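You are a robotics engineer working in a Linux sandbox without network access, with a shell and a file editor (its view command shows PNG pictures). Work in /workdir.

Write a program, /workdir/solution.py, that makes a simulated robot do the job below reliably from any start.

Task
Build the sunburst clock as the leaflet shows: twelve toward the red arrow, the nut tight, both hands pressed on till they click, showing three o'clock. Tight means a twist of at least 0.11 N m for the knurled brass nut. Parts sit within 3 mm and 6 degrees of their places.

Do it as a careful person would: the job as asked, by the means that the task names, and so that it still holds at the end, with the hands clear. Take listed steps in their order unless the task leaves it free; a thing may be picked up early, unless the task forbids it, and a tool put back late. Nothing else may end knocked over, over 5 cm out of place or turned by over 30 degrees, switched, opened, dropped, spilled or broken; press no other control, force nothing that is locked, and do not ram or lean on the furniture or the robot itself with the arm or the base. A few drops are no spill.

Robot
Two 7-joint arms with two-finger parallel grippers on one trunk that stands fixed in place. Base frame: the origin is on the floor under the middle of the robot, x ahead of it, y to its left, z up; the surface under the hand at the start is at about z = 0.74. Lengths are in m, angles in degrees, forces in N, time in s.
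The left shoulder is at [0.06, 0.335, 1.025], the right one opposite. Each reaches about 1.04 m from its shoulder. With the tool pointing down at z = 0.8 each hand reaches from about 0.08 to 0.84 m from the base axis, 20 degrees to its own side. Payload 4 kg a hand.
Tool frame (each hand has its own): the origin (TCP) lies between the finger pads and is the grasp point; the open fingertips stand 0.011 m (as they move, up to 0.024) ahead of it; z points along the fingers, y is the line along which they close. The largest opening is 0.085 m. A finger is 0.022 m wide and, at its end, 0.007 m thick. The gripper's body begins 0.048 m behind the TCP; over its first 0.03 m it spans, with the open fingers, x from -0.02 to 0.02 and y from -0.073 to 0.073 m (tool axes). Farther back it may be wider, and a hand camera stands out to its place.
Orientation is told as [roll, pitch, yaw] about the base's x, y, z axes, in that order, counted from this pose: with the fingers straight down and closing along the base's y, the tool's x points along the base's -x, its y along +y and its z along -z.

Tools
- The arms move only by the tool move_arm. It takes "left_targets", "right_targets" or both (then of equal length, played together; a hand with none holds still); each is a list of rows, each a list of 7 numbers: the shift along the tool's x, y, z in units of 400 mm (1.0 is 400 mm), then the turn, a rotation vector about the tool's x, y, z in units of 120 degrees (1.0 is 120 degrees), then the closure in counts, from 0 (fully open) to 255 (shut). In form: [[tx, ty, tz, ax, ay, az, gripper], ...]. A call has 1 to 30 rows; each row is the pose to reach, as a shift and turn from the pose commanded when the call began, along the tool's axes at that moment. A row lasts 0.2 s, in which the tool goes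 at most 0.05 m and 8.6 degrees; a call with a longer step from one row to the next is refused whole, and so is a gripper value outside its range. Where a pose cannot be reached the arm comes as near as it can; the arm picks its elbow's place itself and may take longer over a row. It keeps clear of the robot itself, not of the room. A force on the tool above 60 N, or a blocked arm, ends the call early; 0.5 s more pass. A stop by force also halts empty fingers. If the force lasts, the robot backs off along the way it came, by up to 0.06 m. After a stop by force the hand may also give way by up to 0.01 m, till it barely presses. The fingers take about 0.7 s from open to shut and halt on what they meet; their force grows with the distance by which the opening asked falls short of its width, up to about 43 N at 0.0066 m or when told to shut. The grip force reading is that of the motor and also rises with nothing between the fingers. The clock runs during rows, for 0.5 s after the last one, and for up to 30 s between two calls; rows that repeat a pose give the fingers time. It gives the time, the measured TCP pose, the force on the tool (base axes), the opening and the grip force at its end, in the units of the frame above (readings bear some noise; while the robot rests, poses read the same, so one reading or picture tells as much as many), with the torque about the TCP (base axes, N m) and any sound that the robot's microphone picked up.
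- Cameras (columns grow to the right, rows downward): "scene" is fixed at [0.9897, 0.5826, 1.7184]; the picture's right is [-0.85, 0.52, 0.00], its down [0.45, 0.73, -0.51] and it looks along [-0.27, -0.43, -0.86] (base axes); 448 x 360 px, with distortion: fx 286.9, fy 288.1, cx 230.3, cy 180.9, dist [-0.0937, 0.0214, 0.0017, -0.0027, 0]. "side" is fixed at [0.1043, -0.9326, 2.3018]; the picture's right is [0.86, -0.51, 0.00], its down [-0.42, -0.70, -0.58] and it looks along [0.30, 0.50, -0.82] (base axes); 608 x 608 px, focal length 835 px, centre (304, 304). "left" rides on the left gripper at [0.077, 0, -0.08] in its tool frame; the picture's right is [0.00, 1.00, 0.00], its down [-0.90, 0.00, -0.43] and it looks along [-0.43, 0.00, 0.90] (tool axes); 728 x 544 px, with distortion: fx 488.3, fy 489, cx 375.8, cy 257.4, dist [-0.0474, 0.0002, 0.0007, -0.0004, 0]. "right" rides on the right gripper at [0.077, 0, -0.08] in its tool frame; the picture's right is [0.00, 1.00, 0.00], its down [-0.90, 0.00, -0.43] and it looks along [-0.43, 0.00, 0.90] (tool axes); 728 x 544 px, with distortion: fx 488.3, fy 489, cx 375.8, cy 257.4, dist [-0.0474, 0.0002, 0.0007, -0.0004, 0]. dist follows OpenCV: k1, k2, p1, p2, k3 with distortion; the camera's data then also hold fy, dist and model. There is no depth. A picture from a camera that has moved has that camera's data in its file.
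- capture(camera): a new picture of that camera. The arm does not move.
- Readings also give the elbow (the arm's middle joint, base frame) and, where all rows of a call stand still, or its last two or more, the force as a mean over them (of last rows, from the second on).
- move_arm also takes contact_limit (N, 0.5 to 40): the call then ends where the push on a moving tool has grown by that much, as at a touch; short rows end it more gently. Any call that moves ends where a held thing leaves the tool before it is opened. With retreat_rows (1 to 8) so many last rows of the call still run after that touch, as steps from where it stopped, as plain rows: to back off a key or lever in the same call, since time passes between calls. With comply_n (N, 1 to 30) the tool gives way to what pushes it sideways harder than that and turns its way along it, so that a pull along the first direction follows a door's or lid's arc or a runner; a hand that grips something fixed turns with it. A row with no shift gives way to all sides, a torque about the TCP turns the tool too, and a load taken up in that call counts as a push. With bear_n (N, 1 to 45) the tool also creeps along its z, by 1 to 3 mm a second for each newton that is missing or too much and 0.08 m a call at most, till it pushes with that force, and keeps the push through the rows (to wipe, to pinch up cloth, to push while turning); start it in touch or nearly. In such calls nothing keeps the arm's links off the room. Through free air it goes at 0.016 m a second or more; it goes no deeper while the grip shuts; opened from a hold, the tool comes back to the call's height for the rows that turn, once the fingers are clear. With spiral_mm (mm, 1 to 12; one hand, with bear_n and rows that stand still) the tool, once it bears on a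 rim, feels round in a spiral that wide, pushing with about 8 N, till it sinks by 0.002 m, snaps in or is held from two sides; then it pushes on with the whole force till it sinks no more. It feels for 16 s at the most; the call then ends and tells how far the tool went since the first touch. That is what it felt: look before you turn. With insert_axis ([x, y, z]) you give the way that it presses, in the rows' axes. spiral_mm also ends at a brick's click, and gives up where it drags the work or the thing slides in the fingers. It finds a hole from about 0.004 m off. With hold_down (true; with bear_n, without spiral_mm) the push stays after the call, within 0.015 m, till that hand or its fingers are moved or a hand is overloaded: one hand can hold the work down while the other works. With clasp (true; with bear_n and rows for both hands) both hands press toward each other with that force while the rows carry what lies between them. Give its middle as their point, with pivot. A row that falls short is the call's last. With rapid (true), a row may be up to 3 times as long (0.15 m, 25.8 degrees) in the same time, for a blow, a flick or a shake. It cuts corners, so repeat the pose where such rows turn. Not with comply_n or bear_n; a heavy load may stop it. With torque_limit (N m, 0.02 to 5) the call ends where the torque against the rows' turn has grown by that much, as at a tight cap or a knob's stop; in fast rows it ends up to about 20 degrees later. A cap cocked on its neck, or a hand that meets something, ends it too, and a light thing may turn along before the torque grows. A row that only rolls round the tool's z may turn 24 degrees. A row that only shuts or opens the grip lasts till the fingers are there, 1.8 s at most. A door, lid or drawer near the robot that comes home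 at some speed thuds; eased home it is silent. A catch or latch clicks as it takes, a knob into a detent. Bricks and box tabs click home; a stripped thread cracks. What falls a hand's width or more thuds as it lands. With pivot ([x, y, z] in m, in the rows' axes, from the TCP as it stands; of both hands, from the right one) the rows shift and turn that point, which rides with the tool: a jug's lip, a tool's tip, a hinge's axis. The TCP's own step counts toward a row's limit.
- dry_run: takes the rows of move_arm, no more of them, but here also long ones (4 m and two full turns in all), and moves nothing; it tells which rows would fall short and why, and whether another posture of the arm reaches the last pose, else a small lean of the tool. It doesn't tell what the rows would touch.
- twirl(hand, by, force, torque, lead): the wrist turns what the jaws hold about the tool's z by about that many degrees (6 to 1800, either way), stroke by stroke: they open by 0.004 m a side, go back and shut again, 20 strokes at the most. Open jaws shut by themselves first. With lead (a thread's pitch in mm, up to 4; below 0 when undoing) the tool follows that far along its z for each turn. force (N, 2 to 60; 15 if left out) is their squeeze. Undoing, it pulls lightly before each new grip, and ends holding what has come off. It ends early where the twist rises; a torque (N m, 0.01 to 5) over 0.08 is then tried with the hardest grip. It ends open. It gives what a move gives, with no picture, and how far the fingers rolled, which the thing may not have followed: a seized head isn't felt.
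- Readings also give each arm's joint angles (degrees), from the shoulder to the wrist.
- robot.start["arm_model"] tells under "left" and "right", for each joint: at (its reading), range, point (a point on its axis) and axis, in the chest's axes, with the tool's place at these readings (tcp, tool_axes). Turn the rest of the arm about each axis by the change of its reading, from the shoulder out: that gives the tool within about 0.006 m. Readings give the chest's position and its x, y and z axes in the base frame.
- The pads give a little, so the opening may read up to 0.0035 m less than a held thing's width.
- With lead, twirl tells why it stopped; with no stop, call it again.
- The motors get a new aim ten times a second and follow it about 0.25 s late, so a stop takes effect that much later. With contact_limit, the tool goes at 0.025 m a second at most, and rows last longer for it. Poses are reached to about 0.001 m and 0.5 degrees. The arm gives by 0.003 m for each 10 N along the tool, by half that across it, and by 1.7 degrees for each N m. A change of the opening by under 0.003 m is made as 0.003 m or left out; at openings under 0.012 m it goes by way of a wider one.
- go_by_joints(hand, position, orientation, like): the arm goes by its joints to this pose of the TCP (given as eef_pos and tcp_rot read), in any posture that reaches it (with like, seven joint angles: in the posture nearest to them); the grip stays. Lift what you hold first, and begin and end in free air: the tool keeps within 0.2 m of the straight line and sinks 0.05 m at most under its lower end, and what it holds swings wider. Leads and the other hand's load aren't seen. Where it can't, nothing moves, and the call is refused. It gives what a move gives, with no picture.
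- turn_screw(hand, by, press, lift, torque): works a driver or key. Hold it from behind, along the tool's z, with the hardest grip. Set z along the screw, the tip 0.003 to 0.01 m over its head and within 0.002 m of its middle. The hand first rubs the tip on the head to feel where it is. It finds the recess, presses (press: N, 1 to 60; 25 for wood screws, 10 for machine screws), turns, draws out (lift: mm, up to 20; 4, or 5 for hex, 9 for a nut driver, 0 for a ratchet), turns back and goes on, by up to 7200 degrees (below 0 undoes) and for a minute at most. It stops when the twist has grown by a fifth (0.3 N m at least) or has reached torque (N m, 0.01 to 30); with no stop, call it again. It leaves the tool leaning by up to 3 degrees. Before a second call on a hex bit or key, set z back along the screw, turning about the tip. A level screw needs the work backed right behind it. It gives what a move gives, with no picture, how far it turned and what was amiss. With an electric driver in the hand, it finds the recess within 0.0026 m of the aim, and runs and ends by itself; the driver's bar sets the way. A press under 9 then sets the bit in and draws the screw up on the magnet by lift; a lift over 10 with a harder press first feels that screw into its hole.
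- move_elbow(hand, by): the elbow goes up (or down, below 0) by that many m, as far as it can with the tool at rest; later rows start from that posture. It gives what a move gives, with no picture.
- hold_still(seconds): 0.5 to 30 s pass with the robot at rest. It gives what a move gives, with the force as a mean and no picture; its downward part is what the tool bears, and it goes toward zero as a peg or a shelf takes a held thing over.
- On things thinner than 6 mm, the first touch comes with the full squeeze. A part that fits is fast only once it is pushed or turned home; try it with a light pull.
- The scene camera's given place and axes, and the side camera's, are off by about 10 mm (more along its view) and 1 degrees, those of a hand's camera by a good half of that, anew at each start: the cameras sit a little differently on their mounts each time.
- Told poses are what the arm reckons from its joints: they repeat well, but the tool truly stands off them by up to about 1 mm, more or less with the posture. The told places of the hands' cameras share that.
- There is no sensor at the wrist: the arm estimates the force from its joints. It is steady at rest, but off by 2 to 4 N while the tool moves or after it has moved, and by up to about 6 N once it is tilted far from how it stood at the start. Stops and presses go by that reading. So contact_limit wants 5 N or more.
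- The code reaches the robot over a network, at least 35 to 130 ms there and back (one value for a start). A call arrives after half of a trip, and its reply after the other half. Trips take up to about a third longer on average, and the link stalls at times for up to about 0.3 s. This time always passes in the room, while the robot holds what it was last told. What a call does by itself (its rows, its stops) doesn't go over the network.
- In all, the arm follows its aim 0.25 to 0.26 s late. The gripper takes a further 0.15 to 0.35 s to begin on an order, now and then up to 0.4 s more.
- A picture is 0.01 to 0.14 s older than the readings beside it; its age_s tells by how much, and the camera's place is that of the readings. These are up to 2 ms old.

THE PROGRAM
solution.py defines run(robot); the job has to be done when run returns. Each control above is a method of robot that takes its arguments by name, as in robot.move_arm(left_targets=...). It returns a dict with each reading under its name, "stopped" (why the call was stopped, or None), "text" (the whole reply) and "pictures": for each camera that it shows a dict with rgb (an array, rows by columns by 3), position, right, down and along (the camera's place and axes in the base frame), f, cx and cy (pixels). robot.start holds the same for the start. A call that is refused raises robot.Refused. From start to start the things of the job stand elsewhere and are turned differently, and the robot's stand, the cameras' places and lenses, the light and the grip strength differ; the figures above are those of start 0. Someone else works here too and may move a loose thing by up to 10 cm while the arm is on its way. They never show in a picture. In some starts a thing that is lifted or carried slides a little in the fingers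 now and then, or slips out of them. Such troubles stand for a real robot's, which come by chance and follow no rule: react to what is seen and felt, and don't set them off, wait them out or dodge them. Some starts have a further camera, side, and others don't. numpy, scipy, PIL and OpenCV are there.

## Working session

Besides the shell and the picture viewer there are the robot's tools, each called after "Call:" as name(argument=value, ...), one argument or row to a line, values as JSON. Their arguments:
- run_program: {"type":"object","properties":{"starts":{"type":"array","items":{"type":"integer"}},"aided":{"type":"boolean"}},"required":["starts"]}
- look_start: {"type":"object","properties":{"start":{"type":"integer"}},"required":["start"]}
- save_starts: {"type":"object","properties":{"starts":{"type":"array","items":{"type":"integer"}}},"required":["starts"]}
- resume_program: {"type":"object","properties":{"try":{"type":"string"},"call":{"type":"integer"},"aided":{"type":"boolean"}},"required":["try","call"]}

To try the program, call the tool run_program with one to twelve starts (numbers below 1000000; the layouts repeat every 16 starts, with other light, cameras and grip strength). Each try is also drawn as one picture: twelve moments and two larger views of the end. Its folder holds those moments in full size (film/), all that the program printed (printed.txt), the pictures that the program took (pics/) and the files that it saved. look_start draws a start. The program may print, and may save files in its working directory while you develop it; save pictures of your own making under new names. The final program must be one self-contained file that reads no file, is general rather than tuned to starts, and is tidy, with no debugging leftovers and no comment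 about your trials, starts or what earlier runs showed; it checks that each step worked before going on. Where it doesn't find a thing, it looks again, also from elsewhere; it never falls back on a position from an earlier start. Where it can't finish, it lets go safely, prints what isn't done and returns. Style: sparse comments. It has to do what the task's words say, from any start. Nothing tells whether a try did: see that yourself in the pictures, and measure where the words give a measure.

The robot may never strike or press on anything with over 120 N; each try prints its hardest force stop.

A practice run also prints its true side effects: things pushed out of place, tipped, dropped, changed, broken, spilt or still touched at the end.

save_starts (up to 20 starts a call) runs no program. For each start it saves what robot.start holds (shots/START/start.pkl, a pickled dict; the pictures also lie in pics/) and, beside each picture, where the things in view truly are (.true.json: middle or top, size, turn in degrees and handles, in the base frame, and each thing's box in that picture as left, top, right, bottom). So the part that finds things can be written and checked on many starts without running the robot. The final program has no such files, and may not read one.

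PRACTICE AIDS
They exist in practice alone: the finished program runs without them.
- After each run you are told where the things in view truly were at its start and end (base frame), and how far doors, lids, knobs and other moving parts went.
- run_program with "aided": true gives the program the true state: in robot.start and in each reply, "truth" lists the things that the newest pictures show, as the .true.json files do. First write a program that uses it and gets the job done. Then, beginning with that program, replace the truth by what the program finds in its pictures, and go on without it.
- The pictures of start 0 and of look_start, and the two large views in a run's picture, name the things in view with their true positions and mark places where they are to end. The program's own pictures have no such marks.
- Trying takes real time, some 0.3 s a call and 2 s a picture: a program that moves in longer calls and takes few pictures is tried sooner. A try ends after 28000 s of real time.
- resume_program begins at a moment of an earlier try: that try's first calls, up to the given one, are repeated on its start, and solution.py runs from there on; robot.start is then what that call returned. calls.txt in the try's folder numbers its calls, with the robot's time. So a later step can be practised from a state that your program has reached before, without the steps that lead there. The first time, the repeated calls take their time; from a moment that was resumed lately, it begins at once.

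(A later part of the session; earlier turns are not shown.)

```bash
cd /workdir && cat src/e_job.py
```

```text
# ---------------------------------------------------------------- handling

OVERVIEWS = (728, (420, 130), 480, 0), (610, (470, 260, 50), 380, -25), (830, (470, 260, 50), 400, 25)  # x, ys, distance, yaw
HUB_VIEWS = (300, 0, 25), (185, -140, 0), (260, -70, 10), (185, 0, 25), (260, 70, 10), (185, 140, 0)   # distance, turn, pitch


class Moved(Exception):
    """A part lies elsewhere than was planned for."""


class Plan:
    def __init__(self, cost=np.inf, thing=None, arm=None, grasp=None, opening=None, goal=None):
        self.cost, self.thing, self.arm, self.grasp, self.opening, self.goal = cost, thing, arm, grasp, opening, goal


class Worker(Bench):
    """Looks at things, takes them up and sets them down."""

    def __init__(self, robot):
        super().__init__()
        self.link = Link(robot)
        self.arms = [Arm(self.link, 'left'), Arm(self.link, 'right')]
        self.seen_by = None

    def use(self, arm):
        for other in self.arms:
            if other is not arm and not other.parked:
                self.travel(other, other.rest_pose)
                other.raise_elbow()
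                other.parked = True

    def travel(self, arm, goal, settle=0):
        """Up, across and down; a held part stays low, an empty hand clears everything."""
        start = arm.tool
        points = hand_points(arm.opening)
        level = self.table + 125
        if arm.held:
            points = np.vstack([points, place(arm.hold, arm.held.points())])
            level = min(start[2, 3], goal[2, 3])
        relief = self.relief(arm.held, ground=self.backdrop())
        for _ in range(30):
            up, over = [arm.reachable(raised(T, level - T[2, 3])) if T[2, 3] < level else T for T in (start, goal)]
            if relief.clearance(np.array([up, *arm.path(up, over, 8)]), points, 10).min() > 7:
                break
            level += 6
        if up is not start:
            arm.go(up, step=25)
        if over is not goal:
            arm.go(over)
        arm.go(goal, settle=settle)

    def look_at(self, arm, target, distance, yaw, pitch=25):
        self.use(arm)
        self.travel(arm, arm.aim(CAMERA + distance * SIGHT, target, yaw, pitch), settle=3)
        arm.grip(OPEN)
        return arm.look()

    def tour(self, stops):
        """The views from those of the stops that can be reached."""
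        views = []
        for stop in stops:
            with suppress(Trouble):
                views.append(self.look_at(*stop))
        return views

    def overview(self, x, ys, distance, yaw):
        return self.tour((arm, (x, y * arm.side, self.table), distance, yaw * arm.side) for arm in self.arms for y in ys)

    def prepare(self):
        """Finds the hub, sets the cameras right by it, and finds the parts."""
        views = []
        for places in OVERVIEWS:
            views += self.overview(*places)
            hubs = [found for view in views for found in view.search('hub', self.table + HUB_HEIGHT)]
            if hubs:
                break
        else:
            raise Trouble('the hub was not found')
        self.hub = Thing('hub', max(hubs, key=lambda found: found[0])[1])
        middle = at(self.hub.T)
        close = self.tour((arm, middle, distance, bearing(middle - arm.shoulder) + turn, pitch)
                          for arm in self.arms[::-1] for distance, turn, pitch in HUB_VIEWS)
        if len(close) < 9:
            raise Trouble('the hub could not be seen from enough sides')
        self.hub.T = calibrate(close, self.hub.T)
        self.table = self.hub.T[2, 3] - HUB_HEIGHT
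        self.survey(views)

    def survey(self, views=()):
        for k, places in enumerate(OVERVIEWS):
            if k or not views:
                views = [*views, *self.overview(*places)]
            self.take_stock(views)
            if not any(map(self.lacking, KIT)):
                break

    def inspect(self, arm=None):
        arm = arm or self.seen_by or self.arms[0]
        self.seen_by = None
        outward = bearing(at(self.hub.T) - arm.shoulder)
        missing = self.check_clock(self.look_at(arm, at(self.hub.T), 330, outward))
        if missing:
            missing &= self.check_clock(self.look_at(arm, at(self.hub.T), 330, outward + 40 * arm.side))
        for key in missing:
            del self.fitted[key]
        self.fast -= missing
        self.seen_by = arm

    def choose(self, thing, goals, extra, approach, relief=None, best=None):
        """The easiest way to take the thing to one of the goals, coming from the approach's side."""
        best = best or Plan()
        relief = relief or self.relief(thing)
        G, base = GRASPS[thing.kind]
        width = WIDTH[thing.kind]
        picks, puts = thing.T @ G, goals[:, None] @ G
        holding = hand_points(width, width + 9)
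        for arm in self.arms:
            cost = base + arm.strain(raised(picks, 20)) + extra[:, None]
            cost = cost + np.maximum(arm.strain(puts), arm.strain(moved(puts, approach)))
            used = cost.min(0) < best.cost
            room = np.zeros((2, len(G)))
            for k, (gap, fine) in enumerate(((18, 0), (9, 2))):
                room[k, used] = fine + relief.crowding(picks[used], hand_points(width, width + gap))
            cost += room.min(0)
            order = np.argsort(cost, None)
            for first in range(0, len(order), 150):
                i, j = np.unravel_index(order[first:first + 150], cost.shape)
                if not cost[i[0], j[0]] < best.cost:
                    break
                total = cost[i, j] + np.maximum(*[relief.crowding(moved(puts[i, j], share * np.array(approach)), holding)
                                                  for share in (0, 0.8)])
                k = total.argmin()
                if total[k] < best.cost:
                    best = Plan(total[k], thing, arm, G[j[k]], width + (18, 9)[room[:, j[k]].argmin()], goals[i[k]])
        return best

    def free_places(self, thing):
        """Poses for a thing on the bare table outside the sunburst, with a cost for far or cramped ones."""
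        free = np.uint8(self.bare & (self.relief(thing).z < self.table + 0.5))
        cv2.circle(free, [int(v) for v in (at(self.hub.T)[:2] - Relief.CORNER)[::-1]], 165, 0, -1)
        room = cv2.distanceTransform(free, cv2.DIST_L2, 5)[::15, ::15]
        size = norm(thing.points()[:, :2], axis=1).max()
        spots = np.argwhere(room > size + 8) * 15 + Relief.CORNER
        if not len(spots):
            raise Trouble('there is no room to set a part down')
        remote = np.min([norm(spots - arm.shoulder[:2], axis=1) for arm in self.arms], 0)
        cost = (sum(norm(spots - at(T)[:2], axis=1) for T in (thing.T, self.hub.T)) / 30 + np.maximum(remote - 700, 0) / 8
                + np.maximum(size + 40 - room[room > size + 8], 0) / 3)
        chosen = []
        for k in np.argsort(cost):
            if len(chosen) < 24 and all(norm(spots[k] - spots[chosen], axis=1) > 50):
                chosen.append(k)
        return pose(*spots[chosen].T, self.table + 6.7 * (thing.kind in HALF), yaw_of(thing.T)), cost[chosen]

    def reach_for(self, plan):
        """Brings the open fingers round a part; a loose one gets a last look first."""
        thing, arm = plan.thing, plan.arm
        self.use(arm)
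        arm.raise_elbow()
        planned = thing.T @ plan.grasp
        self.travel(arm, arm.reachable(raised(planned, 75)), settle=3)
        if thing in self.loose:
            arm.grip(max(plan.opening, 50))
            if not (self.find_again(arm.look(), thing, 25)
                    or self.find_again(self.look_at(arm, at(thing.T), 280, heading(planned)), thing, 115)):
                self.ghosts.append(thing)
                raise Trouble(f'a part is not where it was ({NAMES[thing.kind]})')
        T = thing.T @ plan.grasp
        if norm(at(T) - at(planned)) > 6 or abs(wrap(heading(T) - heading(planned))) > 12:
            raise Moved()
        arm.grip(plan.opening)
        self.lower(arm, T)
        return T

    def lower(self, arm, T):
        if norm((at(arm.tool) - at(T))[:2]) > 10:
            self.travel(arm, arm.reachable(raised(T, 75)))
        arm.go(arm.reachable(raised(T, 28), 5))
        for height in (8, 0):
            arm.move(raised(T, height), step=5, contact_limit=8)
            if arm.tool[2, 3] > T[2, 3] + height + 2.5:
                raise Trouble('the fingers met something on the way down')

    def take(self, plan):
        thing, arm = plan.thing, plan.arm
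        T = self.reach_for(plan)
        arm.grip(0)
        if abs(arm.opening - WIDTH[thing.kind]) > 2.5:
            raise Trouble(f'the grip missed ({NAMES[thing.kind]})')
        arm.held = thing
        arm.hold = moved(inv(plan.grasp), at(inv(arm.tool) @ T) * (1, 0, 1))
        if thing in self.loose:
            self.loose.remove(thing)

    def carry(self, arm, goal):
        """Takes the held part to a pose in free air, and sees how it lies in the fingers there."""
        self.travel(arm, arm.reachable(goal @ inv(arm.hold), 5), settle=3)
        if arm.held.kind != 'bezel':  # the ring centres itself between the pads
            hold = self.find_held(arm.look(), arm.held.kind, arm.hold)
            if hold is None:
                raise Trouble(f'a part slid in the fingers ({NAMES[arm.held.kind]})')
            arm.hold = hold

    def let_go(self, arm):
        thing, arm.held = arm.held, None
        thing.T = arm.tool @ arm.hold
        arm.grip(WIDTH[thing.kind] + 9)
        arm.rise(30)
        return thing

    def put_aside(self, thing, key, onward):
        """Moves a part that is meant for the key's place to where onward(thing) costs the least."""
        start, relief, plan = thing.T, self.relief(thing), Plan()
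        turn = wrap(yaw_of(self.home(key)) - yaw_of(start))
        for spot, cost in zip(*self.free_places(thing)):
            for T in spot @ pose(yaw=[turn, turn / 2, 0] if thing.kind in (*HALF, *HANDS) else [0]):
                cost_there = cost + 30 * (norm(at(T) - at(start)) < 40 and abs(wrap(yaw_of(T) - yaw_of(start))) < 20)
                way = self.choose(thing, T[None], np.array([cost_there]), (0, 0, 15), relief)
                if way.cost < plan.cost:
                    thing.T = T
                    way.cost += min(onward(thing), 80)
                    thing.T = start
                    plan = min(plan, way, key=lambda plan: plan.cost)
        if not plan.arm:
            raise Trouble(f'a part is out of reach ({NAMES[thing.kind]})')
        self.take(plan)
        self.carry(plan.arm, raised(plan.goal, 12))
        plan.arm.move(raised(plan.goal, -1.5) @ inv(plan.arm.hold), step=4, contact_limit=6)
        self.loose.append(self.let_go(plan.arm))

    def shove(self, arm, lane, start, end, height):
        """Runs the shut fingertips along the x of a pose, at that height over the table."""
        way = [(start, 0, 90), (start, 0, height), (end, 0, height), (start, 0, height + 15), (start, 0, 90)]
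        over, low, pushed, *back = [arm.aim(np.array([0, 0, tip_z(0)]), point, yaw_of(lane))
                                    for point in place(lane, np.subtract(way, (0, 0, lane[2, 3] - self.table)))]
        self.travel(arm, over)
        arm.grip(0)
        for T in (low, pushed):
            arm.move(T, step=5, contact_limit=12)
        for T in back:
            arm.go(T, step=15)

    def put_away(self, arm):
        """Lays the held part on a free place, however it may hang in the fingers."""
        thing = arm.held
        poses, cost = self.free_places(thing)
        T = arm.reachable(poses[np.argmin(cost + arm.strain(poses @ inv(arm.hold)))] @ inv(arm.hold))
        slant = np.array([0, 0, 60]) + 50 * thing.T[:3, 0] * (thing.kind in HALF)  # so that a drooping cap needn't slide
        arm.rise(max(self.table + 140 - arm.tool[2, 3], 5))
        arm.go(arm.reachable(moved(T, slant + (0, 0, self.table + 80 - T[2, 3]))))
        arm.go(arm.reachable(moved(T, slant)))
        for _ in range(2):
            arm.move(T, step=5, contact_limit=7)
        self.let_go(arm)

    def free_hands(self):
        for arm in self.arms:
            if arm.held and arm.held not in self.fitted.values():
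                with suppress(Trouble):
                    self.put_away(arm)
            if arm.held or arm.tool[2, 3] < self.table + 125:
                arm.held = None
                arm.ease_off()
                arm.grip(np.clip(arm.opening + 9, 20, OPEN))
                arm.rise(45)


# ---------------------------------------------------------------- the job

TORQUE = 0.15  # N m; the margin over 0.11 covers the error of the arm's reading
PIN_GAP = 7.5  # between the fingertips that press a hand
STANDOFF = 6   # of a ray from its hole, as it comes down
LANE = 179     # from the shaft to the leaflet's foot, for a long ray to get by


class Job(Worker):
    """Each step does one piece of work per call, and tells when nothing is left for it to do."""

    def __init__(self, robot):
        super().__init__(robot)
        self.pushed = []   # a ray that still seems to stand out after a push hangs differently in its hole
        self.thread = 6.3  # turns that are sure to bring the nut down

    def make_room(self):
        rays = [Thing(kind, self.home(hole)) for hole, kind in RAY_FOR.items() if hole not in self.fitted]
        for thing in self.loose:
            if thing.kind in SEAT and rays:
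                outline = place(thing.T, thing.points()) * (1, 1, 0)
                under = Relief(rays, 0).clearance(np.eye(4), outline, 14) < 0
                if under or self.plan_part(thing).cost < 30 < self.plan_part(thing, rays).cost:
                    self.put_aside(thing, thing.kind, lambda part: self.plan_part(part, rays).cost)
                    return False
        return True

    def clear_lane(self):
        """Where the leaflet stands in the far ray's way, it is eased back a little and the hub yields the rest."""
        lane = max((self.hub.T @ pose(yaw=hole) for hole in HOLES['long']), key=lambda T: T[0, 0])
        arm = min(self.arms, key=lambda arm: norm(at(lane) - arm.shoulder))

        def measure():
            self.note_bare(self.look_at(arm, at(lane @ pose(110, 0, -HUB_HEIGHT)), 300, yaw_of(lane)))
            return self.bare_length(lane)

        if self.bare_length(lane) < LANE and 100 < (gap := measure()) < LANE:
            self.shove(arm, lane, max(gap - 15, 98), min(gap + 42, LANE) + 3, 12)
            if gap + 20 < (gap := measure()) < LANE - 2:
                self.shove(arm, lane, 100, 84 - (LANE - gap), 24)
            self.inspect(arm)

    def add_rays(self, kind):
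        for hole in HOLES[kind]:
            if hole in self.fitted and (hole not in self.fast or self.misfit(hole)[0, 3] > 1 + 2 * self.pushed.count(hole)):
                self.push_home(hole)
                return False
        plans = {hole: self.plan_ray(self.lying(kind), hole) for hole in HOLES[kind] if hole not in self.fitted}
        possible = [hole for hole in plans if plans[hole].arm]
        if possible:
            hole = max(possible, key=lambda hole: plans[hole].cost)
            self.insert(plans[hole], hole)
        elif plans and not self.lying(kind):
            raise Trouble(f'a part was not found ({NAMES[kind]})')
        elif plans and self.make_room():
            hole = next(iter(plans))
            nearest = min(self.lying(kind), key=lambda ray: norm(at(ray.T) - at(self.hub.T)))
            self.put_aside(nearest, hole, lambda ray: self.plan_ray([ray], hole).cost)
        return not plans

    def plan_ray(self, rays, hole):
        home = self.home(hole)
        roll, short = grid(range(-45, 46, 5), (0, 6, 11))
        out = home[:3, 0] * (HOLE_DEPTH + STANDOFF)
        best = Plan()
        for ray in sorted(rays, key=lambda t: norm(at(t.T) - at(home))):
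            way = np.array([home, moved(home, out)])
            if self.relief(ray, self.hub).clearance(way, ray.points(), 2).min() > 0.5:
                # Rays that the sunburst will stand over go first.
                delay = min(norm(place(ray.T, ray.points()) - at(self.hub.T), axis=1).min(), 230) / 12
                best = self.choose(ray, home @ pose(short, roll=roll), delay + np.minimum(short, 1) * 5 + short / 2, out, best=best)
        return best

    def insert(self, plan, hole):
        arm = plan.arm
        in_hole = inv(self.home(hole)) @ plan.goal
        if self.seen_by is not arm:
            self.inspect(arm)
        self.take(plan)
        goal = self.home(hole) @ in_hole
        depth = HOLE_DEPTH - in_hole[0, 3]

        def tool_at(deep):
            return goal @ pose(depth - deep) @ inv(arm.hold)

        def push(deep):
            arm.move(tool_at(deep), step=3, settle=2)
            return arm.read('contact_force') @ goal[:3, 0]

        self.carry(arm, raised(goal @ pose(depth + STANDOFF), 14))
        arm.move(tool_at(-STANDOFF), step=5, contact_limit=8)
        if norm(at(arm.tool) - at(tool_at(-STANDOFF))) > 3:
            raise Trouble('a ray met something in front of its hole')
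        free = push(-1)
        if all(push(deep) - free > 3.5 for deep in (7, 13)):
            arm.move(tool_at(-STANDOFF), step=5)
            raise Trouble('a ray missed its hole')
        self.fitted[hole] = arm.held
        arm.move(tool_at(depth + 3), step=4, settle=1)
        if depth > HOLE_DEPTH - 1:
            self.fast.add(hole)
        self.let_go(arm)
        self.inspect(arm)
        self.expect(hole)

    def expect(self, key):
        if key not in self.fitted:
            raise Trouble(f'a part did not stay in its place ({NAMES[RAY_FOR.get(key, key)]})')

    def push_home(self, hole):
        out = max(self.misfit(hole)[0, 3] + 1.5, 0)
        inward = -self.home(hole)[:3, 0]
        ray = Thing(RAY_FOR[hole], self.home(hole) @ pose(out))
        plan = self.choose(ray, self.home(hole)[None], np.zeros(1), (0, 0, 0), self.relief(self.fitted[hole]))
        if not plan.arm:
            raise Trouble('a ray cannot be pushed home')
        self.fitted[hole] = ray
        self.take(plan)
        plan.arm.move(moved(plan.arm.tool, (out + 3.5) * inward), step=3, settle=1)
        self.fast.add(hole)
        self.pushed.append(hole)
        self.let_go(plan.arm)
        self.inspect(plan.arm)

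    def plan_part(self, thing, more=()):
        turns = np.zeros(1) if thing.kind in HANDS else np.arange(-180, 180, 15)  # a hand may snap fast at once
        extra = np.minimum(np.abs(turns), 1) * 2 + np.abs(turns) / 90 if thing.kind in POINTS_TO else 0 * turns
        relief = self.relief(thing, more=more)
        above = 20 if thing.kind == 'bezel' else PIN_TOP + 4 - LOOSE[thing.kind]
        return self.choose(thing, self.home(thing.kind) @ pose(yaw=turns), extra, (0, 0, above), relief)

    def put_on(self, kind):
        if not self.lying(kind):
            raise Trouble(f'a part was not found ({NAMES[kind]})')
        thing = self.lying(kind)[0]
        plan = self.plan_part(thing)
        if plan.cost > 40:
            self.put_aside(thing, kind, lambda part: self.plan_part(part).cost)
            return
        arm = plan.arm
        turn = inv(self.home(kind)) @ plan.goal
        if self.seen_by is not arm:
            self.inspect(arm)
        self.take(plan)
        self.seat(arm, self.home(kind) @ turn)

    def seat(self, arm, goal):
        kind = arm.held.kind
        above = 12 if kind == 'bezel' else PIN_TOP + 2 - LOOSE[kind]
        self.carry(arm, raised(goal, above + 12))
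        T = goal @ inv(arm.hold)
        for height in (8, 4, 0):  # each short descent takes out what the joints' friction left of the last
            arm.move(raised(T, above + height), step=5, settle=1)
        for width in (2, 2, 4, 4):
            arm.move(raised(T, -1.5), step=4, contact_limit=5)
            if self.clicked(kind) or arm.tool[2, 3] < T[2, 3] + 2:
                break
            arm.bear(9, 3, spiral_mm=width)
            T = moved(T, (at(arm.tool) - at(T)) * (1, 1, 0))
        else:
            raise Trouble(f'a part did not go on ({NAMES[kind]})')
        self.fitted[kind] = arm.held
        self.let_go(arm)
        self.inspect(arm)
        self.expect(kind)

    def turn(self, kind):
        """Grips a part on the shaft and turns it toward its place, as far as one grip allows."""
        thing, error = self.fitted[kind], -yaw_of(self.misfit(kind))
        shares = np.array([1, 1 / 2, 1 / 3, 1 / 4] if abs(error) > 30 else [1])
        thing.T = self.home(kind) @ pose(yaw=-error)
        plan = self.choose(thing, thing.T @ pose(yaw=error * shares), 3 / shares, (0, 0, 0))
        if not plan.arm:
            raise Trouble(f'a part cannot be turned ({NAMES[kind]})')
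        arm = plan.arm
        self.take(plan)
        twist = wrap(heading(arm.tool) - bearing(arm.to_wrist(arm.tool)))
        by = wrap(twist + yaw_of(plan.goal) - yaw_of(thing.T)) - twist
        parts = int(abs(by) / 200) + 1
        for _ in range(parts):
            steps = arm.arc(at(thing.T), by / parts, int(abs(by) / parts / 8) + 1)
            arm.play(steps + steps[-1:])
        self.let_go(arm)
        self.clicked(kind)
        self.inspect(arm)

    def add_dial(self):
        if 'dial' not in self.fitted:
            self.put_on('dial')
        elif abs(yaw_of(self.misfit('dial'))) > 2 and 'nut' not in self.fitted:
            self.turn('dial')
        else:
            return True

    def add_bezel(self):
        if 'bezel' not in self.fitted:
            self.put_on('bezel')
        elif norm(at(self.misfit('bezel'))) > 2.5:
            bezel = self.fitted['bezel']
            plan = self.plan_part(bezel)
            if not plan.arm:
                raise Trouble('the bezel cannot be set right')
            self.take(plan)
            del self.fitted['bezel']
            self.seat(plan.arm, plan.goal)
        else:
            return True

    def add_nut(self):
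        askew = abs(yaw_of(self.misfit('dial'))) > 4 and 'red' not in self.fitted
        if 'nut' not in self.fitted:
            self.put_on('nut')
        elif askew and 'nut' in self.fast:
            self.loosen()
        elif askew:
            self.turn('dial')
        elif 'nut' not in self.fast:
            self.screw()
        else:
            return True

    def plan_strokes(self, nut):
        """The most upright grip from which an arm can turn the nut, and how far a stroke goes."""
        for pitch, stroke in [(0, 276)] + [(p, s) for p in (3, 5, 8, 12, 16, 20, 25) for s in (96, 72)]:
            for arm in sorted(self.arms, key=lambda arm: norm(at(nut.T) - arm.shoulder)):
                turns = bearing(at(nut.T) - arm.shoulder) - yaw_of(nut.T) + np.array([0.5, 0, -0.5]) * stroke
                G = raised(boss_grasp('nut', turns, pitch), 1.5)  # clear of the dial, which would turn along
                if np.isfinite(arm.strain(nut.T @ G)).all():
                    return Plan(0, nut, arm, G[0], 38, nut.T), stroke
        raise Trouble('the nut is out of reach')

    def grip_nut(self):
        """Takes hold of the nut with the fingertips at the height of its seat; tells the arm and its stroke."""
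        nut = self.fitted['nut']
        nut.T = self.hub.T @ pose(z=SEAT['nut'])
        plan, stroke = self.plan_strokes(nut)
        if self.seen_by is not plan.arm:
            self.inspect(plan.arm)
        self.reach_for(plan)
        plan.arm.grip(0)
        if abs(plan.arm.opening - WIDTH['nut']) > 2.5:
            del self.fitted['nut']
            raise Trouble('the nut is not on the shaft')
        return plan.arm, stroke

    def screw(self):
        """Runs the nut down with a light grip, which slips at the seat, then tightens it with a hard one."""
        arm, stroke = self.grip_nut()
        light, free = counts(WIDTH['nut'] - 4), counts(WIDTH['nut'] + 9)
        for turns in (self.thread, 1.5, 1.5, 1.5):
            for _ in range(int(np.ceil(turns * 360 / stroke))):
                steps = arm.arc(at(self.hub.T), -stroke, 12)
                if arm.play([STILL, *steps, steps[-1], steps[-1], *steps[-2::-1], STILL], [light] * 14 + [free] * 13):
                    raise Trouble('the nut could not be turned')
            self.twist(arm, -30, 0.4)  # the fingers slip before this
            if self.twist(arm, -30, TORQUE) and self.twist(arm, -30, TORQUE):
                self.fast.add('nut')
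                break
        arm.rise(30)
        self.inspect(arm)

    def loosen(self):
        arm, _ = self.grip_nut()
        for _ in range(4):
            self.twist(arm, 30, 0.6)
        self.fast.discard('nut')
        self.thread = 0.7
        arm.rise(30)
        self.inspect(arm)

    def twist(self, arm, by, torque):
        """One stroke with the hardest grip; tells whether the nut withstood that torque."""
        start = arm.tool
        arm.grip(0)
        stopped = arm.play(arm.arc(at(self.hub.T), by, 10), torque_limit=torque)
        arm.grip(WIDTH['nut'] + 9)
        arm.go(start)
        return bool(stopped)

    def clicked(self, kind):
        """Tells whether a hand is fast, going by the last sound that it made."""
        if self.link.sound and kind in HANDS:
            (self.fast.add if self.link.sound == 'snap' else self.fast.discard)(kind)
        self.link.sound = None
        return kind in self.fast

    def add_hand(self, kind):
        if kind not in self.fitted:
            self.put_on(kind)
        elif kind == 'red' and 'black' in self.fitted:
            return True
        elif abs(yaw_of(self.misfit(kind))) > (5 if kind in self.fast else 2.5):
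            self.turn(kind)
        elif not self.clicked(kind):
            self.press(kind)
        else:
            return True

    def press(self, kind):
        """Presses a hand home with the fingertips, one on each side of the pin."""
        turn, pitch = grid(range(0, 360, 15), (0, 3, 6, 9, 12, 16, 20, 25))
        G = fingers_at(8, turn, pitch, PIN_GAP, 9 * (pitch > 0))
        poses = self.home(kind) @ G
        # A loaded arm creeps outward, so the gap between the fingertips should run that way.
        costs = np.array([arm.strain(poses) + pitch / 2 + 2 * (arm is not self.seen_by)
                          + 3 * np.abs(sin(heading(poses) - bearing(arm.to_wrist(poses)))) for arm in self.arms])
        if np.isinf(costs.min()):
            raise Trouble('the shaft is out of reach')
        i, j = np.unravel_index(costs.argmin(), costs.shape)
        arm = self.arms[i]
        if self.seen_by is not arm:
            self.inspect(arm)
        T = self.home(kind) @ G[j]
        self.travel(arm, arm.reachable(raised(T, 40)))
        arm.grip(PIN_GAP)
        self.lower(arm, raised(T, 2))
        for force in (26, 38):
            arm.bear(force, 10)
            if self.clicked(kind):
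                break
        arm.ease_off()
        arm.grip(30)  # once they touch the pin, the fingers shut on it
        arm.rise(25)
        self.inspect(arm)
        if kind not in self.fast:
            raise Trouble(f'a hand did not click ({NAMES[kind]})')

    def work(self, step, *arguments):
        failures, upset = 0, False
        for _ in range(20):
            try:
                if upset:
                    self.free_hands()
                    self.inspect()
                    self.survey()
                    upset = False
                if step(*arguments):
                    return
            except Moved:
                pass
            except Trouble as trouble:
                failures, upset = failures + 1, True
                if failures > 4:
                    raise
                print('Trying again:', trouble)
        raise Trouble('a step made no headway')

    def build(self):
        self.prepare()
        self.work(self.make_room)
        with suppress(Trouble):
            self.clear_lane()
        self.free_hands()
        steps = [(self.add_rays, 'long'), (self.add_rays, 'short'), (self.add_dial,), (self.add_bezel,),
                 (self.add_nut,), (self.add_hand, 'red'), (self.add_hand, 'black')]
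        for step in steps * 2:  # the second round mends what the first has disturbed
            self.work(*step)

    def undone(self):
        faults = []
        for key in [*RAY_FOR, *SEAT]:
            name = NAMES[RAY_FOR.get(key, key)]
            if key not in self.fitted:
                faults.append(f'{name}: not in place')
            elif key not in self.fast and key not in ('dial', 'bezel'):
                faults.append(f'{name}: not home')
            elif key in POINTS_TO and abs(yaw_of(self.misfit(key))) > 6:
                faults.append(f'{name}: turned wrong')
        return list(dict.fromkeys(faults))


def run(robot):
    job = Job(robot)
    try:
        job.build()
    except Trouble as trouble:
        print('Stopped:', trouble)
    with suppress(Trouble):
        job.free_hands()
    with suppress(Trouble):
        job.use(None)
    faults = job.undone()
    print('Not done: ' + '; '.join(faults) if faults else 'The clock is built.')
```

```bash
cd /workdir && cat src/c_arm.py src/d_bench.py
```

```text
# ---------------------------------------------------------------- the arms

STILL = np.zeros(6)


def counts(opening):
    return int(np.clip(255 * (1 - opening / OPEN), 0, 255))


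class Link:
    """Passes calls on to the robot, keeps the newest readings and listens for a part that snaps on or pops off."""

    def __init__(self, robot):
        self.robot, self.reply, self.sound = robot, robot.start, None

    def call(self, name, **arguments):
        try:
            self.reply = getattr(self.robot, name)(**arguments)
        except self.robot.Refused as refusal:
            raise Trouble(f'{name} was refused: {refusal}')
        if heard := re.search(r'heard:.*(snap|pop)', self.reply['text']):
            self.sound = heard[1]
        return self.reply


class Arm:
    def __init__(self, link, name):
        self.link, self.name = link, name
        self.side = 1 if name == 'left' else -1
        start = link.robot.start
        model = start['arm_model'][name]
        joints = 1000 * (np.array(model['point'] + [model['tcp']]) @ start['chest axes'] + start['chest position'])
        self.shoulder = joints[1]
        self.span = norm(joints[3] - joints[1]) + norm(joints[5] - joints[3])
        self.wrist = norm(joints[7] - joints[5])
        self.rest_pose = pose(400, 520 * self.side, 1020, 25 * self.side) @ DOWN
        self.camera = Camera()
        self.closure = 0
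        self.held = self.hold = None
        self.parked = False

    def read(self, name):
        return np.array(self.link.reply[f'{self.name}_{name}'], float)

    @property
    def tool(self):
        roll, pitch, yaw = self.read('tcp_rot')
        return pose(*1000 * self.read('eef_pos'), yaw, 0, pitch) @ pose(roll=roll) @ pose(yaw=180) @ DOWN

    @property
    def opening(self):
        return 1000 * float(self.read('opening'))

    def to_wrist(self, T):
        return at(T) - self.wrist * T[..., :3, 2] - self.shoulder

    def strain(self, T):
        """How awkward tool poses are; infinite where they are out of reach."""
        wrist = self.to_wrist(T)
        slack = self.span - norm(wrist, axis=-1)
        twist = np.abs(wrap(heading(T) - bearing(wrist)))
        cost = np.maximum(22 - slack, 0) / 8 + np.maximum(twist - 110, 0) / 25 + (tilt(T) / 14) ** 2
        return np.where((slack < 7) | (slack > 400) | (twist > 158), np.inf, cost)

    def reachable(self, T, slack=10):
        """The pose, leaned outward as far as it has to be."""
        for _ in range(60):
            wrist = self.to_wrist(T)
            if norm(wrist) < self.span - slack:
                break
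            lean = turned(np.array([wrist[1], -wrist[0], 0]) / norm(wrist[:2]))
            T = moved(lean @ moved(T, -at(T)), at(T))
        return T

    def path(self, start, goal, step, turn=8.0):
        """Poses along a straight way; the tool turns the way that its last joint allows."""
        last_joint = -self.side * self.read('joint angles')[6]
        ends = []
        for T, twist in ((start, last_joint), (goal, 0)):
            near = bearing(self.to_wrist(T)) + twist
            yaw = near + wrap(heading(T) - near)
            ends.append(np.r_[at(T), yaw, rotvec(T @ inv(pose(yaw=yaw) @ DOWN))[:2]])
        way = ends[1] - ends[0]
        n = int(max(norm(way[:3]) / step, norm(way[3:]) / turn)) + 1
        return np.array([turned((*s[4:], 0), s[:3]) @ pose(yaw=s[3]) @ DOWN
                         for s in np.linspace(ends[0], ends[1], n + 1)[1:]])

    def play(self, steps, closures=None, **options):
        """Plays steps (shift and turn in the tool's axes) and tells why they were stopped, if they were."""
        closures = closures or [self.closure] * len(steps)
        rows = [[*map(float, np.r_[step[:3] / 400, step[3:] / 120]), c] for step, c in zip(steps, closures)]
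        stopped = self.link.call('move_arm', **{f'{self.name}_targets': rows}, **options)['stopped']
        self.closure, self.parked = closures[-1], False
        if self.held and self.opening < WIDTH[self.held.kind] - 5:
            lost, self.held = self.held, None
            raise Trouble(f'a part slipped from the fingers ({NAMES[lost.kind]})')
        return stopped

    def move(self, goal, step=45, settle=0, **options):
        """Goes straight to the goal and tells whether something stopped it."""
        for _ in range(12):
            start = self.tool
            path = self.path(start, goal, min(step, 30) if self.held else step)
            steps = [np.r_[at(D), rotvec(D)] for D in inv(start) @ path[:20]]
            last = len(path) <= 20
            stopped = self.play(steps + steps[-1:] * (settle if last else 0), **options)
            if stopped or last:
                return bool(stopped)
        return True

    def arc(self, axis, by, n):
        """So many steps that turn the tool about an upright axis."""
        start = self.tool
        angles = np.linspace(0, by, n + 1)[1:]
        if tilt(start) < 1:
            return [np.array([0, 0, 0, 0, 0, -a]) for a in angles]
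        way = inv(start) @ pose(*axis[:2], 0, angles) @ pose(*-axis[:2]) @ start
        return [np.r_[at(D), a * start[2, :3]] for a, D in zip(angles, way)]

    def go(self, goal, **options):
        """A move through free air, which has to arrive."""
        for _ in range(3):
            stopped = self.move(goal, **options)
            miss = inv(self.tool) @ goal
            if norm(at(miss)) < 3 and norm(rotvec(miss)) < 2:
                return
            if stopped and norm(self.read('contact_force')) > 15:
                break
        raise Trouble(f'the {self.name} arm did not get where it was sent')

    def rise(self, dz):
        self.go(self.reachable(raised(self.tool, dz), 5), step=20)

    def grip(self, opening):
        if counts(opening) != self.closure:
            self.play([STILL], [counts(opening)])

    def bear(self, force, rows, **options):
        """Pushes straight down with that force."""
        down = [float(v) for v in -self.tool[2, :3]]
        self.play([STILL] * rows, bear_n=force, insert_axis=down, **options)

    def ease_off(self):
        """Takes back the push that stays after bearing, without lifting."""
        start = self.tool
        for _ in range(5):
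            force = self.read('contact_force')[2]
            if force < 5 or self.tool[2, 3] > start[2, 3] + 1:
                break
            self.move(raised(self.tool, 0.55 * force), step=4, settle=1)

    def raise_elbow(self):
        if abs(self.read('joint angles')[2]) > 25:
            self.link.call('move_elbow', hand=self.name, by=0.2)

    def look(self):
        picture = self.link.robot.capture(camera=self.name)['pictures'][self.name]
        return View(picture, self.camera, self.tool, self.opening)

    def aim(self, point, target, yaw, pitch=0):
        """A pose in reach that brings a point of the tool's frame to the target."""
        T = pose(yaw=yaw, pitch=-pitch) @ DOWN
        for _ in range(6):
            T = self.reachable(moved(T, target - place(T, point[None])[0]), 15)
        return T


# ---------------------------------------------------------------- what is where

KIT = {'long rest': 1, 'short rest': 1, 'dial': 1, 'bezel': 1, 'long': 4, 'short': 4, 'nut': 1, 'red': 1, 'black': 1}
DROOP = 3.3  # of a ray in its hole


def hanging(hole):
    """The pose of a fitted ray in the hub's frame."""
    return pose(yaw=hole) @ pose(HUB_RADIUS - HOLE_DEPTH / 2, 0, HOLE_Z, pitch=DROOP) @ pose(HALF[RAY_FOR[hole]] - HOLE_DEPTH / 2)


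DRUM = lathe((72, -20), (72, 10))  # the hub with the bezel
SUNBURST = [(colour, place(hanging(hole), points)) for hole, kind in RAY_FOR.items() for colour, points in SHAPES[kind][:1]]
SPOKES = [('gold', *[np.vstack([place(pose(yaw=hole), rows((80, 140), ys, -14, 10)) for hole in HOLES['long']])
                     for ys in ((-3, 3), (-8.5, 8.5))])]
SLEEVE = [('white', ring(2.75, 31))]
CLOSE_UP = {**SHAPES, 'nut': [('shiny', SHAPES['nut'][0][1]), ('bore', ring(5, 8))]}


class Bench:
    def __init__(self):
        self.table = 740.0
        self.hub = None
        self.loose = []    # what lies about, the rays' rests included
        self.fitted = {}   # what sits on the hub: rays by the angle of their hole, other parts by kind
        self.fast = set()  # what has been pushed, screwed or pressed home
        self.ghosts = []   # what seemed to lie somewhere and was not there at a closer look
        self.bare = np.zeros(Relief.SIZE, bool)

    def home(self, key):
        if key in SEAT:
            return self.hub.T @ pose(z=(SEAT if key in self.fast else LOOSE)[key], yaw=POINTS_TO.get(key, 0))
        return self.hub.T @ pose(yaw=key) @ pose(HUB_RADIUS - HOLE_DEPTH + HALF[RAY_FOR[key]], 0, HOLE_Z)

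    def misfit(self, key):
        """A fitted part's pose, counted from its place."""
        return inv(self.home(key)) @ self.fitted[key].T

    def relief(self, *without, more=(), ground=0):
        things = [self.hub, *self.loose, *self.fitted.values(), *more]
        return Relief([t for t in things if t and t not in without], self.table + ground)

    def backdrop(self):
        """Heights of whatever stands behind the bare table, taken to slope back as the leaflet does."""
        x = np.arange(Relief.SIZE[0], dtype=np.float32)[:, None]
        foot = (x * self.bare).max(0)
        return np.clip(1.45 * (x - foot), 0, 265) * (foot > 400)

    def lying(self, kind):
        return [t for t in self.loose if t.kind == kind]

    def lacking(self, kind):
        return KIT[kind] - sum(t.kind == kind for t in [*self.loose, *self.fitted.values()])

    def in_slot(self, T):
        for rest in self.lying('long rest') + self.lying('short rest'):
            x, y, _ = at(inv(rest.T) @ T)
            if abs(x) < 20 and np.abs(np.subtract(SLOTS, y)).min() < 9 and abs(sin(yaw_of(T) - yaw_of(rest.T))) < 0.12:
                return True
        return False

    def covers(self, *without):
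        """The known solids that could be mistaken for a part; a part may lie on the flat ones."""
        return [points for t in [self.hub, *self.fitted.values(), *self.loose] if t not in without and 'rest' not in t.kind
                for points in t.solids()[t.kind in ('hub', 'dial'):]]

    def sightings(self, views, kind, *without, area=WORK_AREA):
        """Poses of the unknown things of a kind that the views show, the surest first."""
        covers = self.covers(*without) + (self.hub.solids() if 'rest' in kind else [])
        z = self.table + (REST_Z if kind in HALF else 0)
        found = [(score - norm(at(view.T) - at(T)) / 3000, view, T) for view in views
                 for level in ((z, z + HUB_HEIGHT) if kind in ('dial', 'bezel') else (z,))
                 for score, T in view.search(kind, level, covers, area)]
        relief, poses = self.relief(*without), []
        for _, view, T in sorted(found, key=lambda f: -f[0]):
            T = self.lay(view, kind, T, relief, covers)
            if all(norm((at(T) - at(other))[:2]) > 12 for other in poses):
                poses.append(T)
        return poses

    def lay(self, view, kind, T, relief, covers):
        """Moves a pose along the line of sight to where the thing is borne."""
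        if 'rest' in kind or kind in HALF and self.in_slot(T):
            return T
        sight = at(T) - at(view.T)
        heights = self.table + np.arange(70, -0.1, -0.5) + 6.7 * (kind in HALF)
        poses = moved(np.tile(T, (len(heights), 1, 1)), sight * (heights[:, None] - T[2, 3]) / sight[2])
        foot = rows((-15, 15), (0,), -6.7, 3) if kind in HALF else ring(40 if kind == 'bezel' else 0, 0, 12)
        T = poses[np.argmax(relief.clearance(poses, foot, 0) < 0.1)]
        perched = foot[0, 2] + T[2, 3] > self.table + 1
        return view.refine(SHAPES[kind], T, (5, 5, 8, 5, 0, 10) if perched and kind in HALF else FLAT, covers)

    def take_stock(self, views):
        self.loose = []
        for kind in KIT:
            if self.lacking(kind):
                poses = [T for T in self.sightings(views, kind)
                         if all(ghost.kind != kind or norm(at(ghost.T) - at(T)) > 15 for ghost in self.ghosts)]
                self.loose += [Thing(kind, T) for T in poses[:self.lacking(kind)]]
        for view in views:
            self.note_bare(view)

    def note_bare(self, view):
        table = cv2.medianBlur(np.uint8(view.share('table') > 0.5), 21) & view.open_area()
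        H = view.K @ (inv(view.T) @ pose(*Relief.CORNER, self.table))[:3, [1, 0, 3]]
        self.bare |= cv2.warpPerspective(table, H, Relief.SIZE[::-1], flags=cv2.WARP_INVERSE_MAP | cv2.INTER_NEAREST) > 0

    def bare_length(self, lane):
        """How far the bare table reaches along the x of a pose."""
        strip = np.array([rows((0, 200), (y,), 0, 1) for y in range(-8, 9, 4)])
        i, j = np.round(place(lane, strip)[..., :2] - Relief.CORNER).astype(int).T
        return max(np.flatnonzero(self.bare[i, j].mean(1) > 0.7), default=0)

    def find_again(self, view, thing, within):
        """Updates the pose of a loose thing and tells whether the view shows it."""
        area = [(c - within - 70, c + within + 70) for c in at(thing.T)[:2]]
        near = [T for T in self.sightings([view], thing.kind, thing, area=area) if norm((at(T) - at(thing.T))[:2]) < within]
        if near:
            T = min(near, key=lambda T: norm(at(T) - at(thing.T))) if thing.kind in HALF else near[0]
            thing.T = pose(*at(T), yaw_of(thing.T)) if thing.kind in ('nut', 'bezel') else T
        return bool(near)

    def check_clock(self, view):
        """Sees where the hub stands and what sits on it, and tells which of the fitted parts the view lacks."""
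        before = self.hub.T
        score, T = view.best(PATTERNS['rim'], before @ pose(*grid(*[np.arange(-100, 101, 2)] * 2)))
        if score < 0.3:
            raise Trouble('the hub is not where it was')
        turns = T @ pose(yaw=np.arange(-40, 40.1, 0.5))
        if 'dial' in self.fitted:  # it hides the arrow
            T = view.refine(SUNBURST, view.best(SPOKES, turns)[1], FLAT, [place(T, DRUM)])
            self.hub.T = view.refine(SHAPES['dial'][2:], T, (3, 3, 0, 0, 0, 0))
            if 'black' not in self.fitted:
                self.hub.T = view.refine(SLEEVE, self.hub.T, (1, 1, 0, 0, 0, 0), reach=1.5)
        else:
            self.hub.T = view.refine(SHAPES['hub'], view.best(PATTERNS['hub'][1:], turns)[1], FLAT)
        for thing in self.fitted.values():
            thing.T = self.hub.T @ inv(before) @ thing.T
        missing = set()
        for key in [*RAY_FOR, 'dial', 'bezel', 'red', 'black']:
            sure = key in SEAT and key in self.fast or key == 'dial' and 'nut' in self.fitted
            T = self.see_ray(view, key) if key in RAY_FOR else self.see_part(view, key, sure)
            if T is not None:
                self.fitted[key] = Thing(RAY_FOR.get(key, key), T)
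            elif key in self.fitted and not sure:
                missing.add(key)
        return missing

    def see_ray(self, view, hole):
        kind, drum = RAY_FOR[hole], [place(self.hub.T, DRUM)]
        score, T = view.best(FLANKS[kind], self.hub.T @ pose(yaw=np.arange(-2, 2.1, 0.5)) @ hanging(hole), drum)
        if score < 0.25:
            return None
        score, capped = view.best(ENDS[kind], T @ pose(np.arange(-5, 26.0)), drum)
        if score < 0.4:
            return self.fitted[hole].T if hole in self.fitted else None
        return view.refine([piece for piece in SHAPES[kind] if piece[0] != 'white'], capped, (2, 1, 0, 1, 0, 0), drum)

    def see_part(self, view, kind, sure):
        if kind == 'bezel':
            score, T = view.best(PATTERNS[kind], self.home(kind) @ pose(*grid(*[np.arange(-6, 7)] * 2)))
            return view.refine(SHAPES[kind][:1], T, (3, 3, 0, 0, 0, 0)) if score > 0.4 else None
        above = [points for key, t in self.fitted.items() if SEAT.get(key, 0) > SEAT[kind] for points in t.solids()]
        poses = self.home(kind) @ pose(*grid((-1, 0, 1), (-1, 0, 1), 0, np.arange(0, 360, 2)))
        score, T = view.best(MOUNTED[kind][-1:] if sure else MOUNTED[kind], poses, above)
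        return view.refine(SHAPES[kind], T, (1, 1, 0, 3, 0, 0), above, reach=2) if score > 0.45 else None

    def find_held(self, view, kind, hold):
        """The pose of a held part in the tool's frame; None if it has slid too far to go on with."""
        pieces = CLOSE_UP[kind]
        T = max((view.tool @ pose(x) @ hold for x in sorted(np.arange(-10, 10.1, 0.5), key=abs)),
                key=lambda T: np.mean(view.agreement(pieces, T)))
        grip = view.tool @ pose(z=tip_z(view.opening) - 5)
        T = view.refine(pieces, T, (2, 0.7, 0.7, 1.5, 0.5, 1.5), pivot=grip, reach=2)
        change = inv(view.tool @ hold) @ T
        if min(view.agreement(pieces, T)) > 0.4 and norm(at(change)) < 6 and tilt(change) < 4:
            slide = at(inv(view.tool) @ T) - at(hold)  # the pads fix the rest better than the picture does
            return moved(hold, slide * (1, 0, 0)) @ pose(yaw=yaw_of(change) * (kind in POINTS_TO))
```

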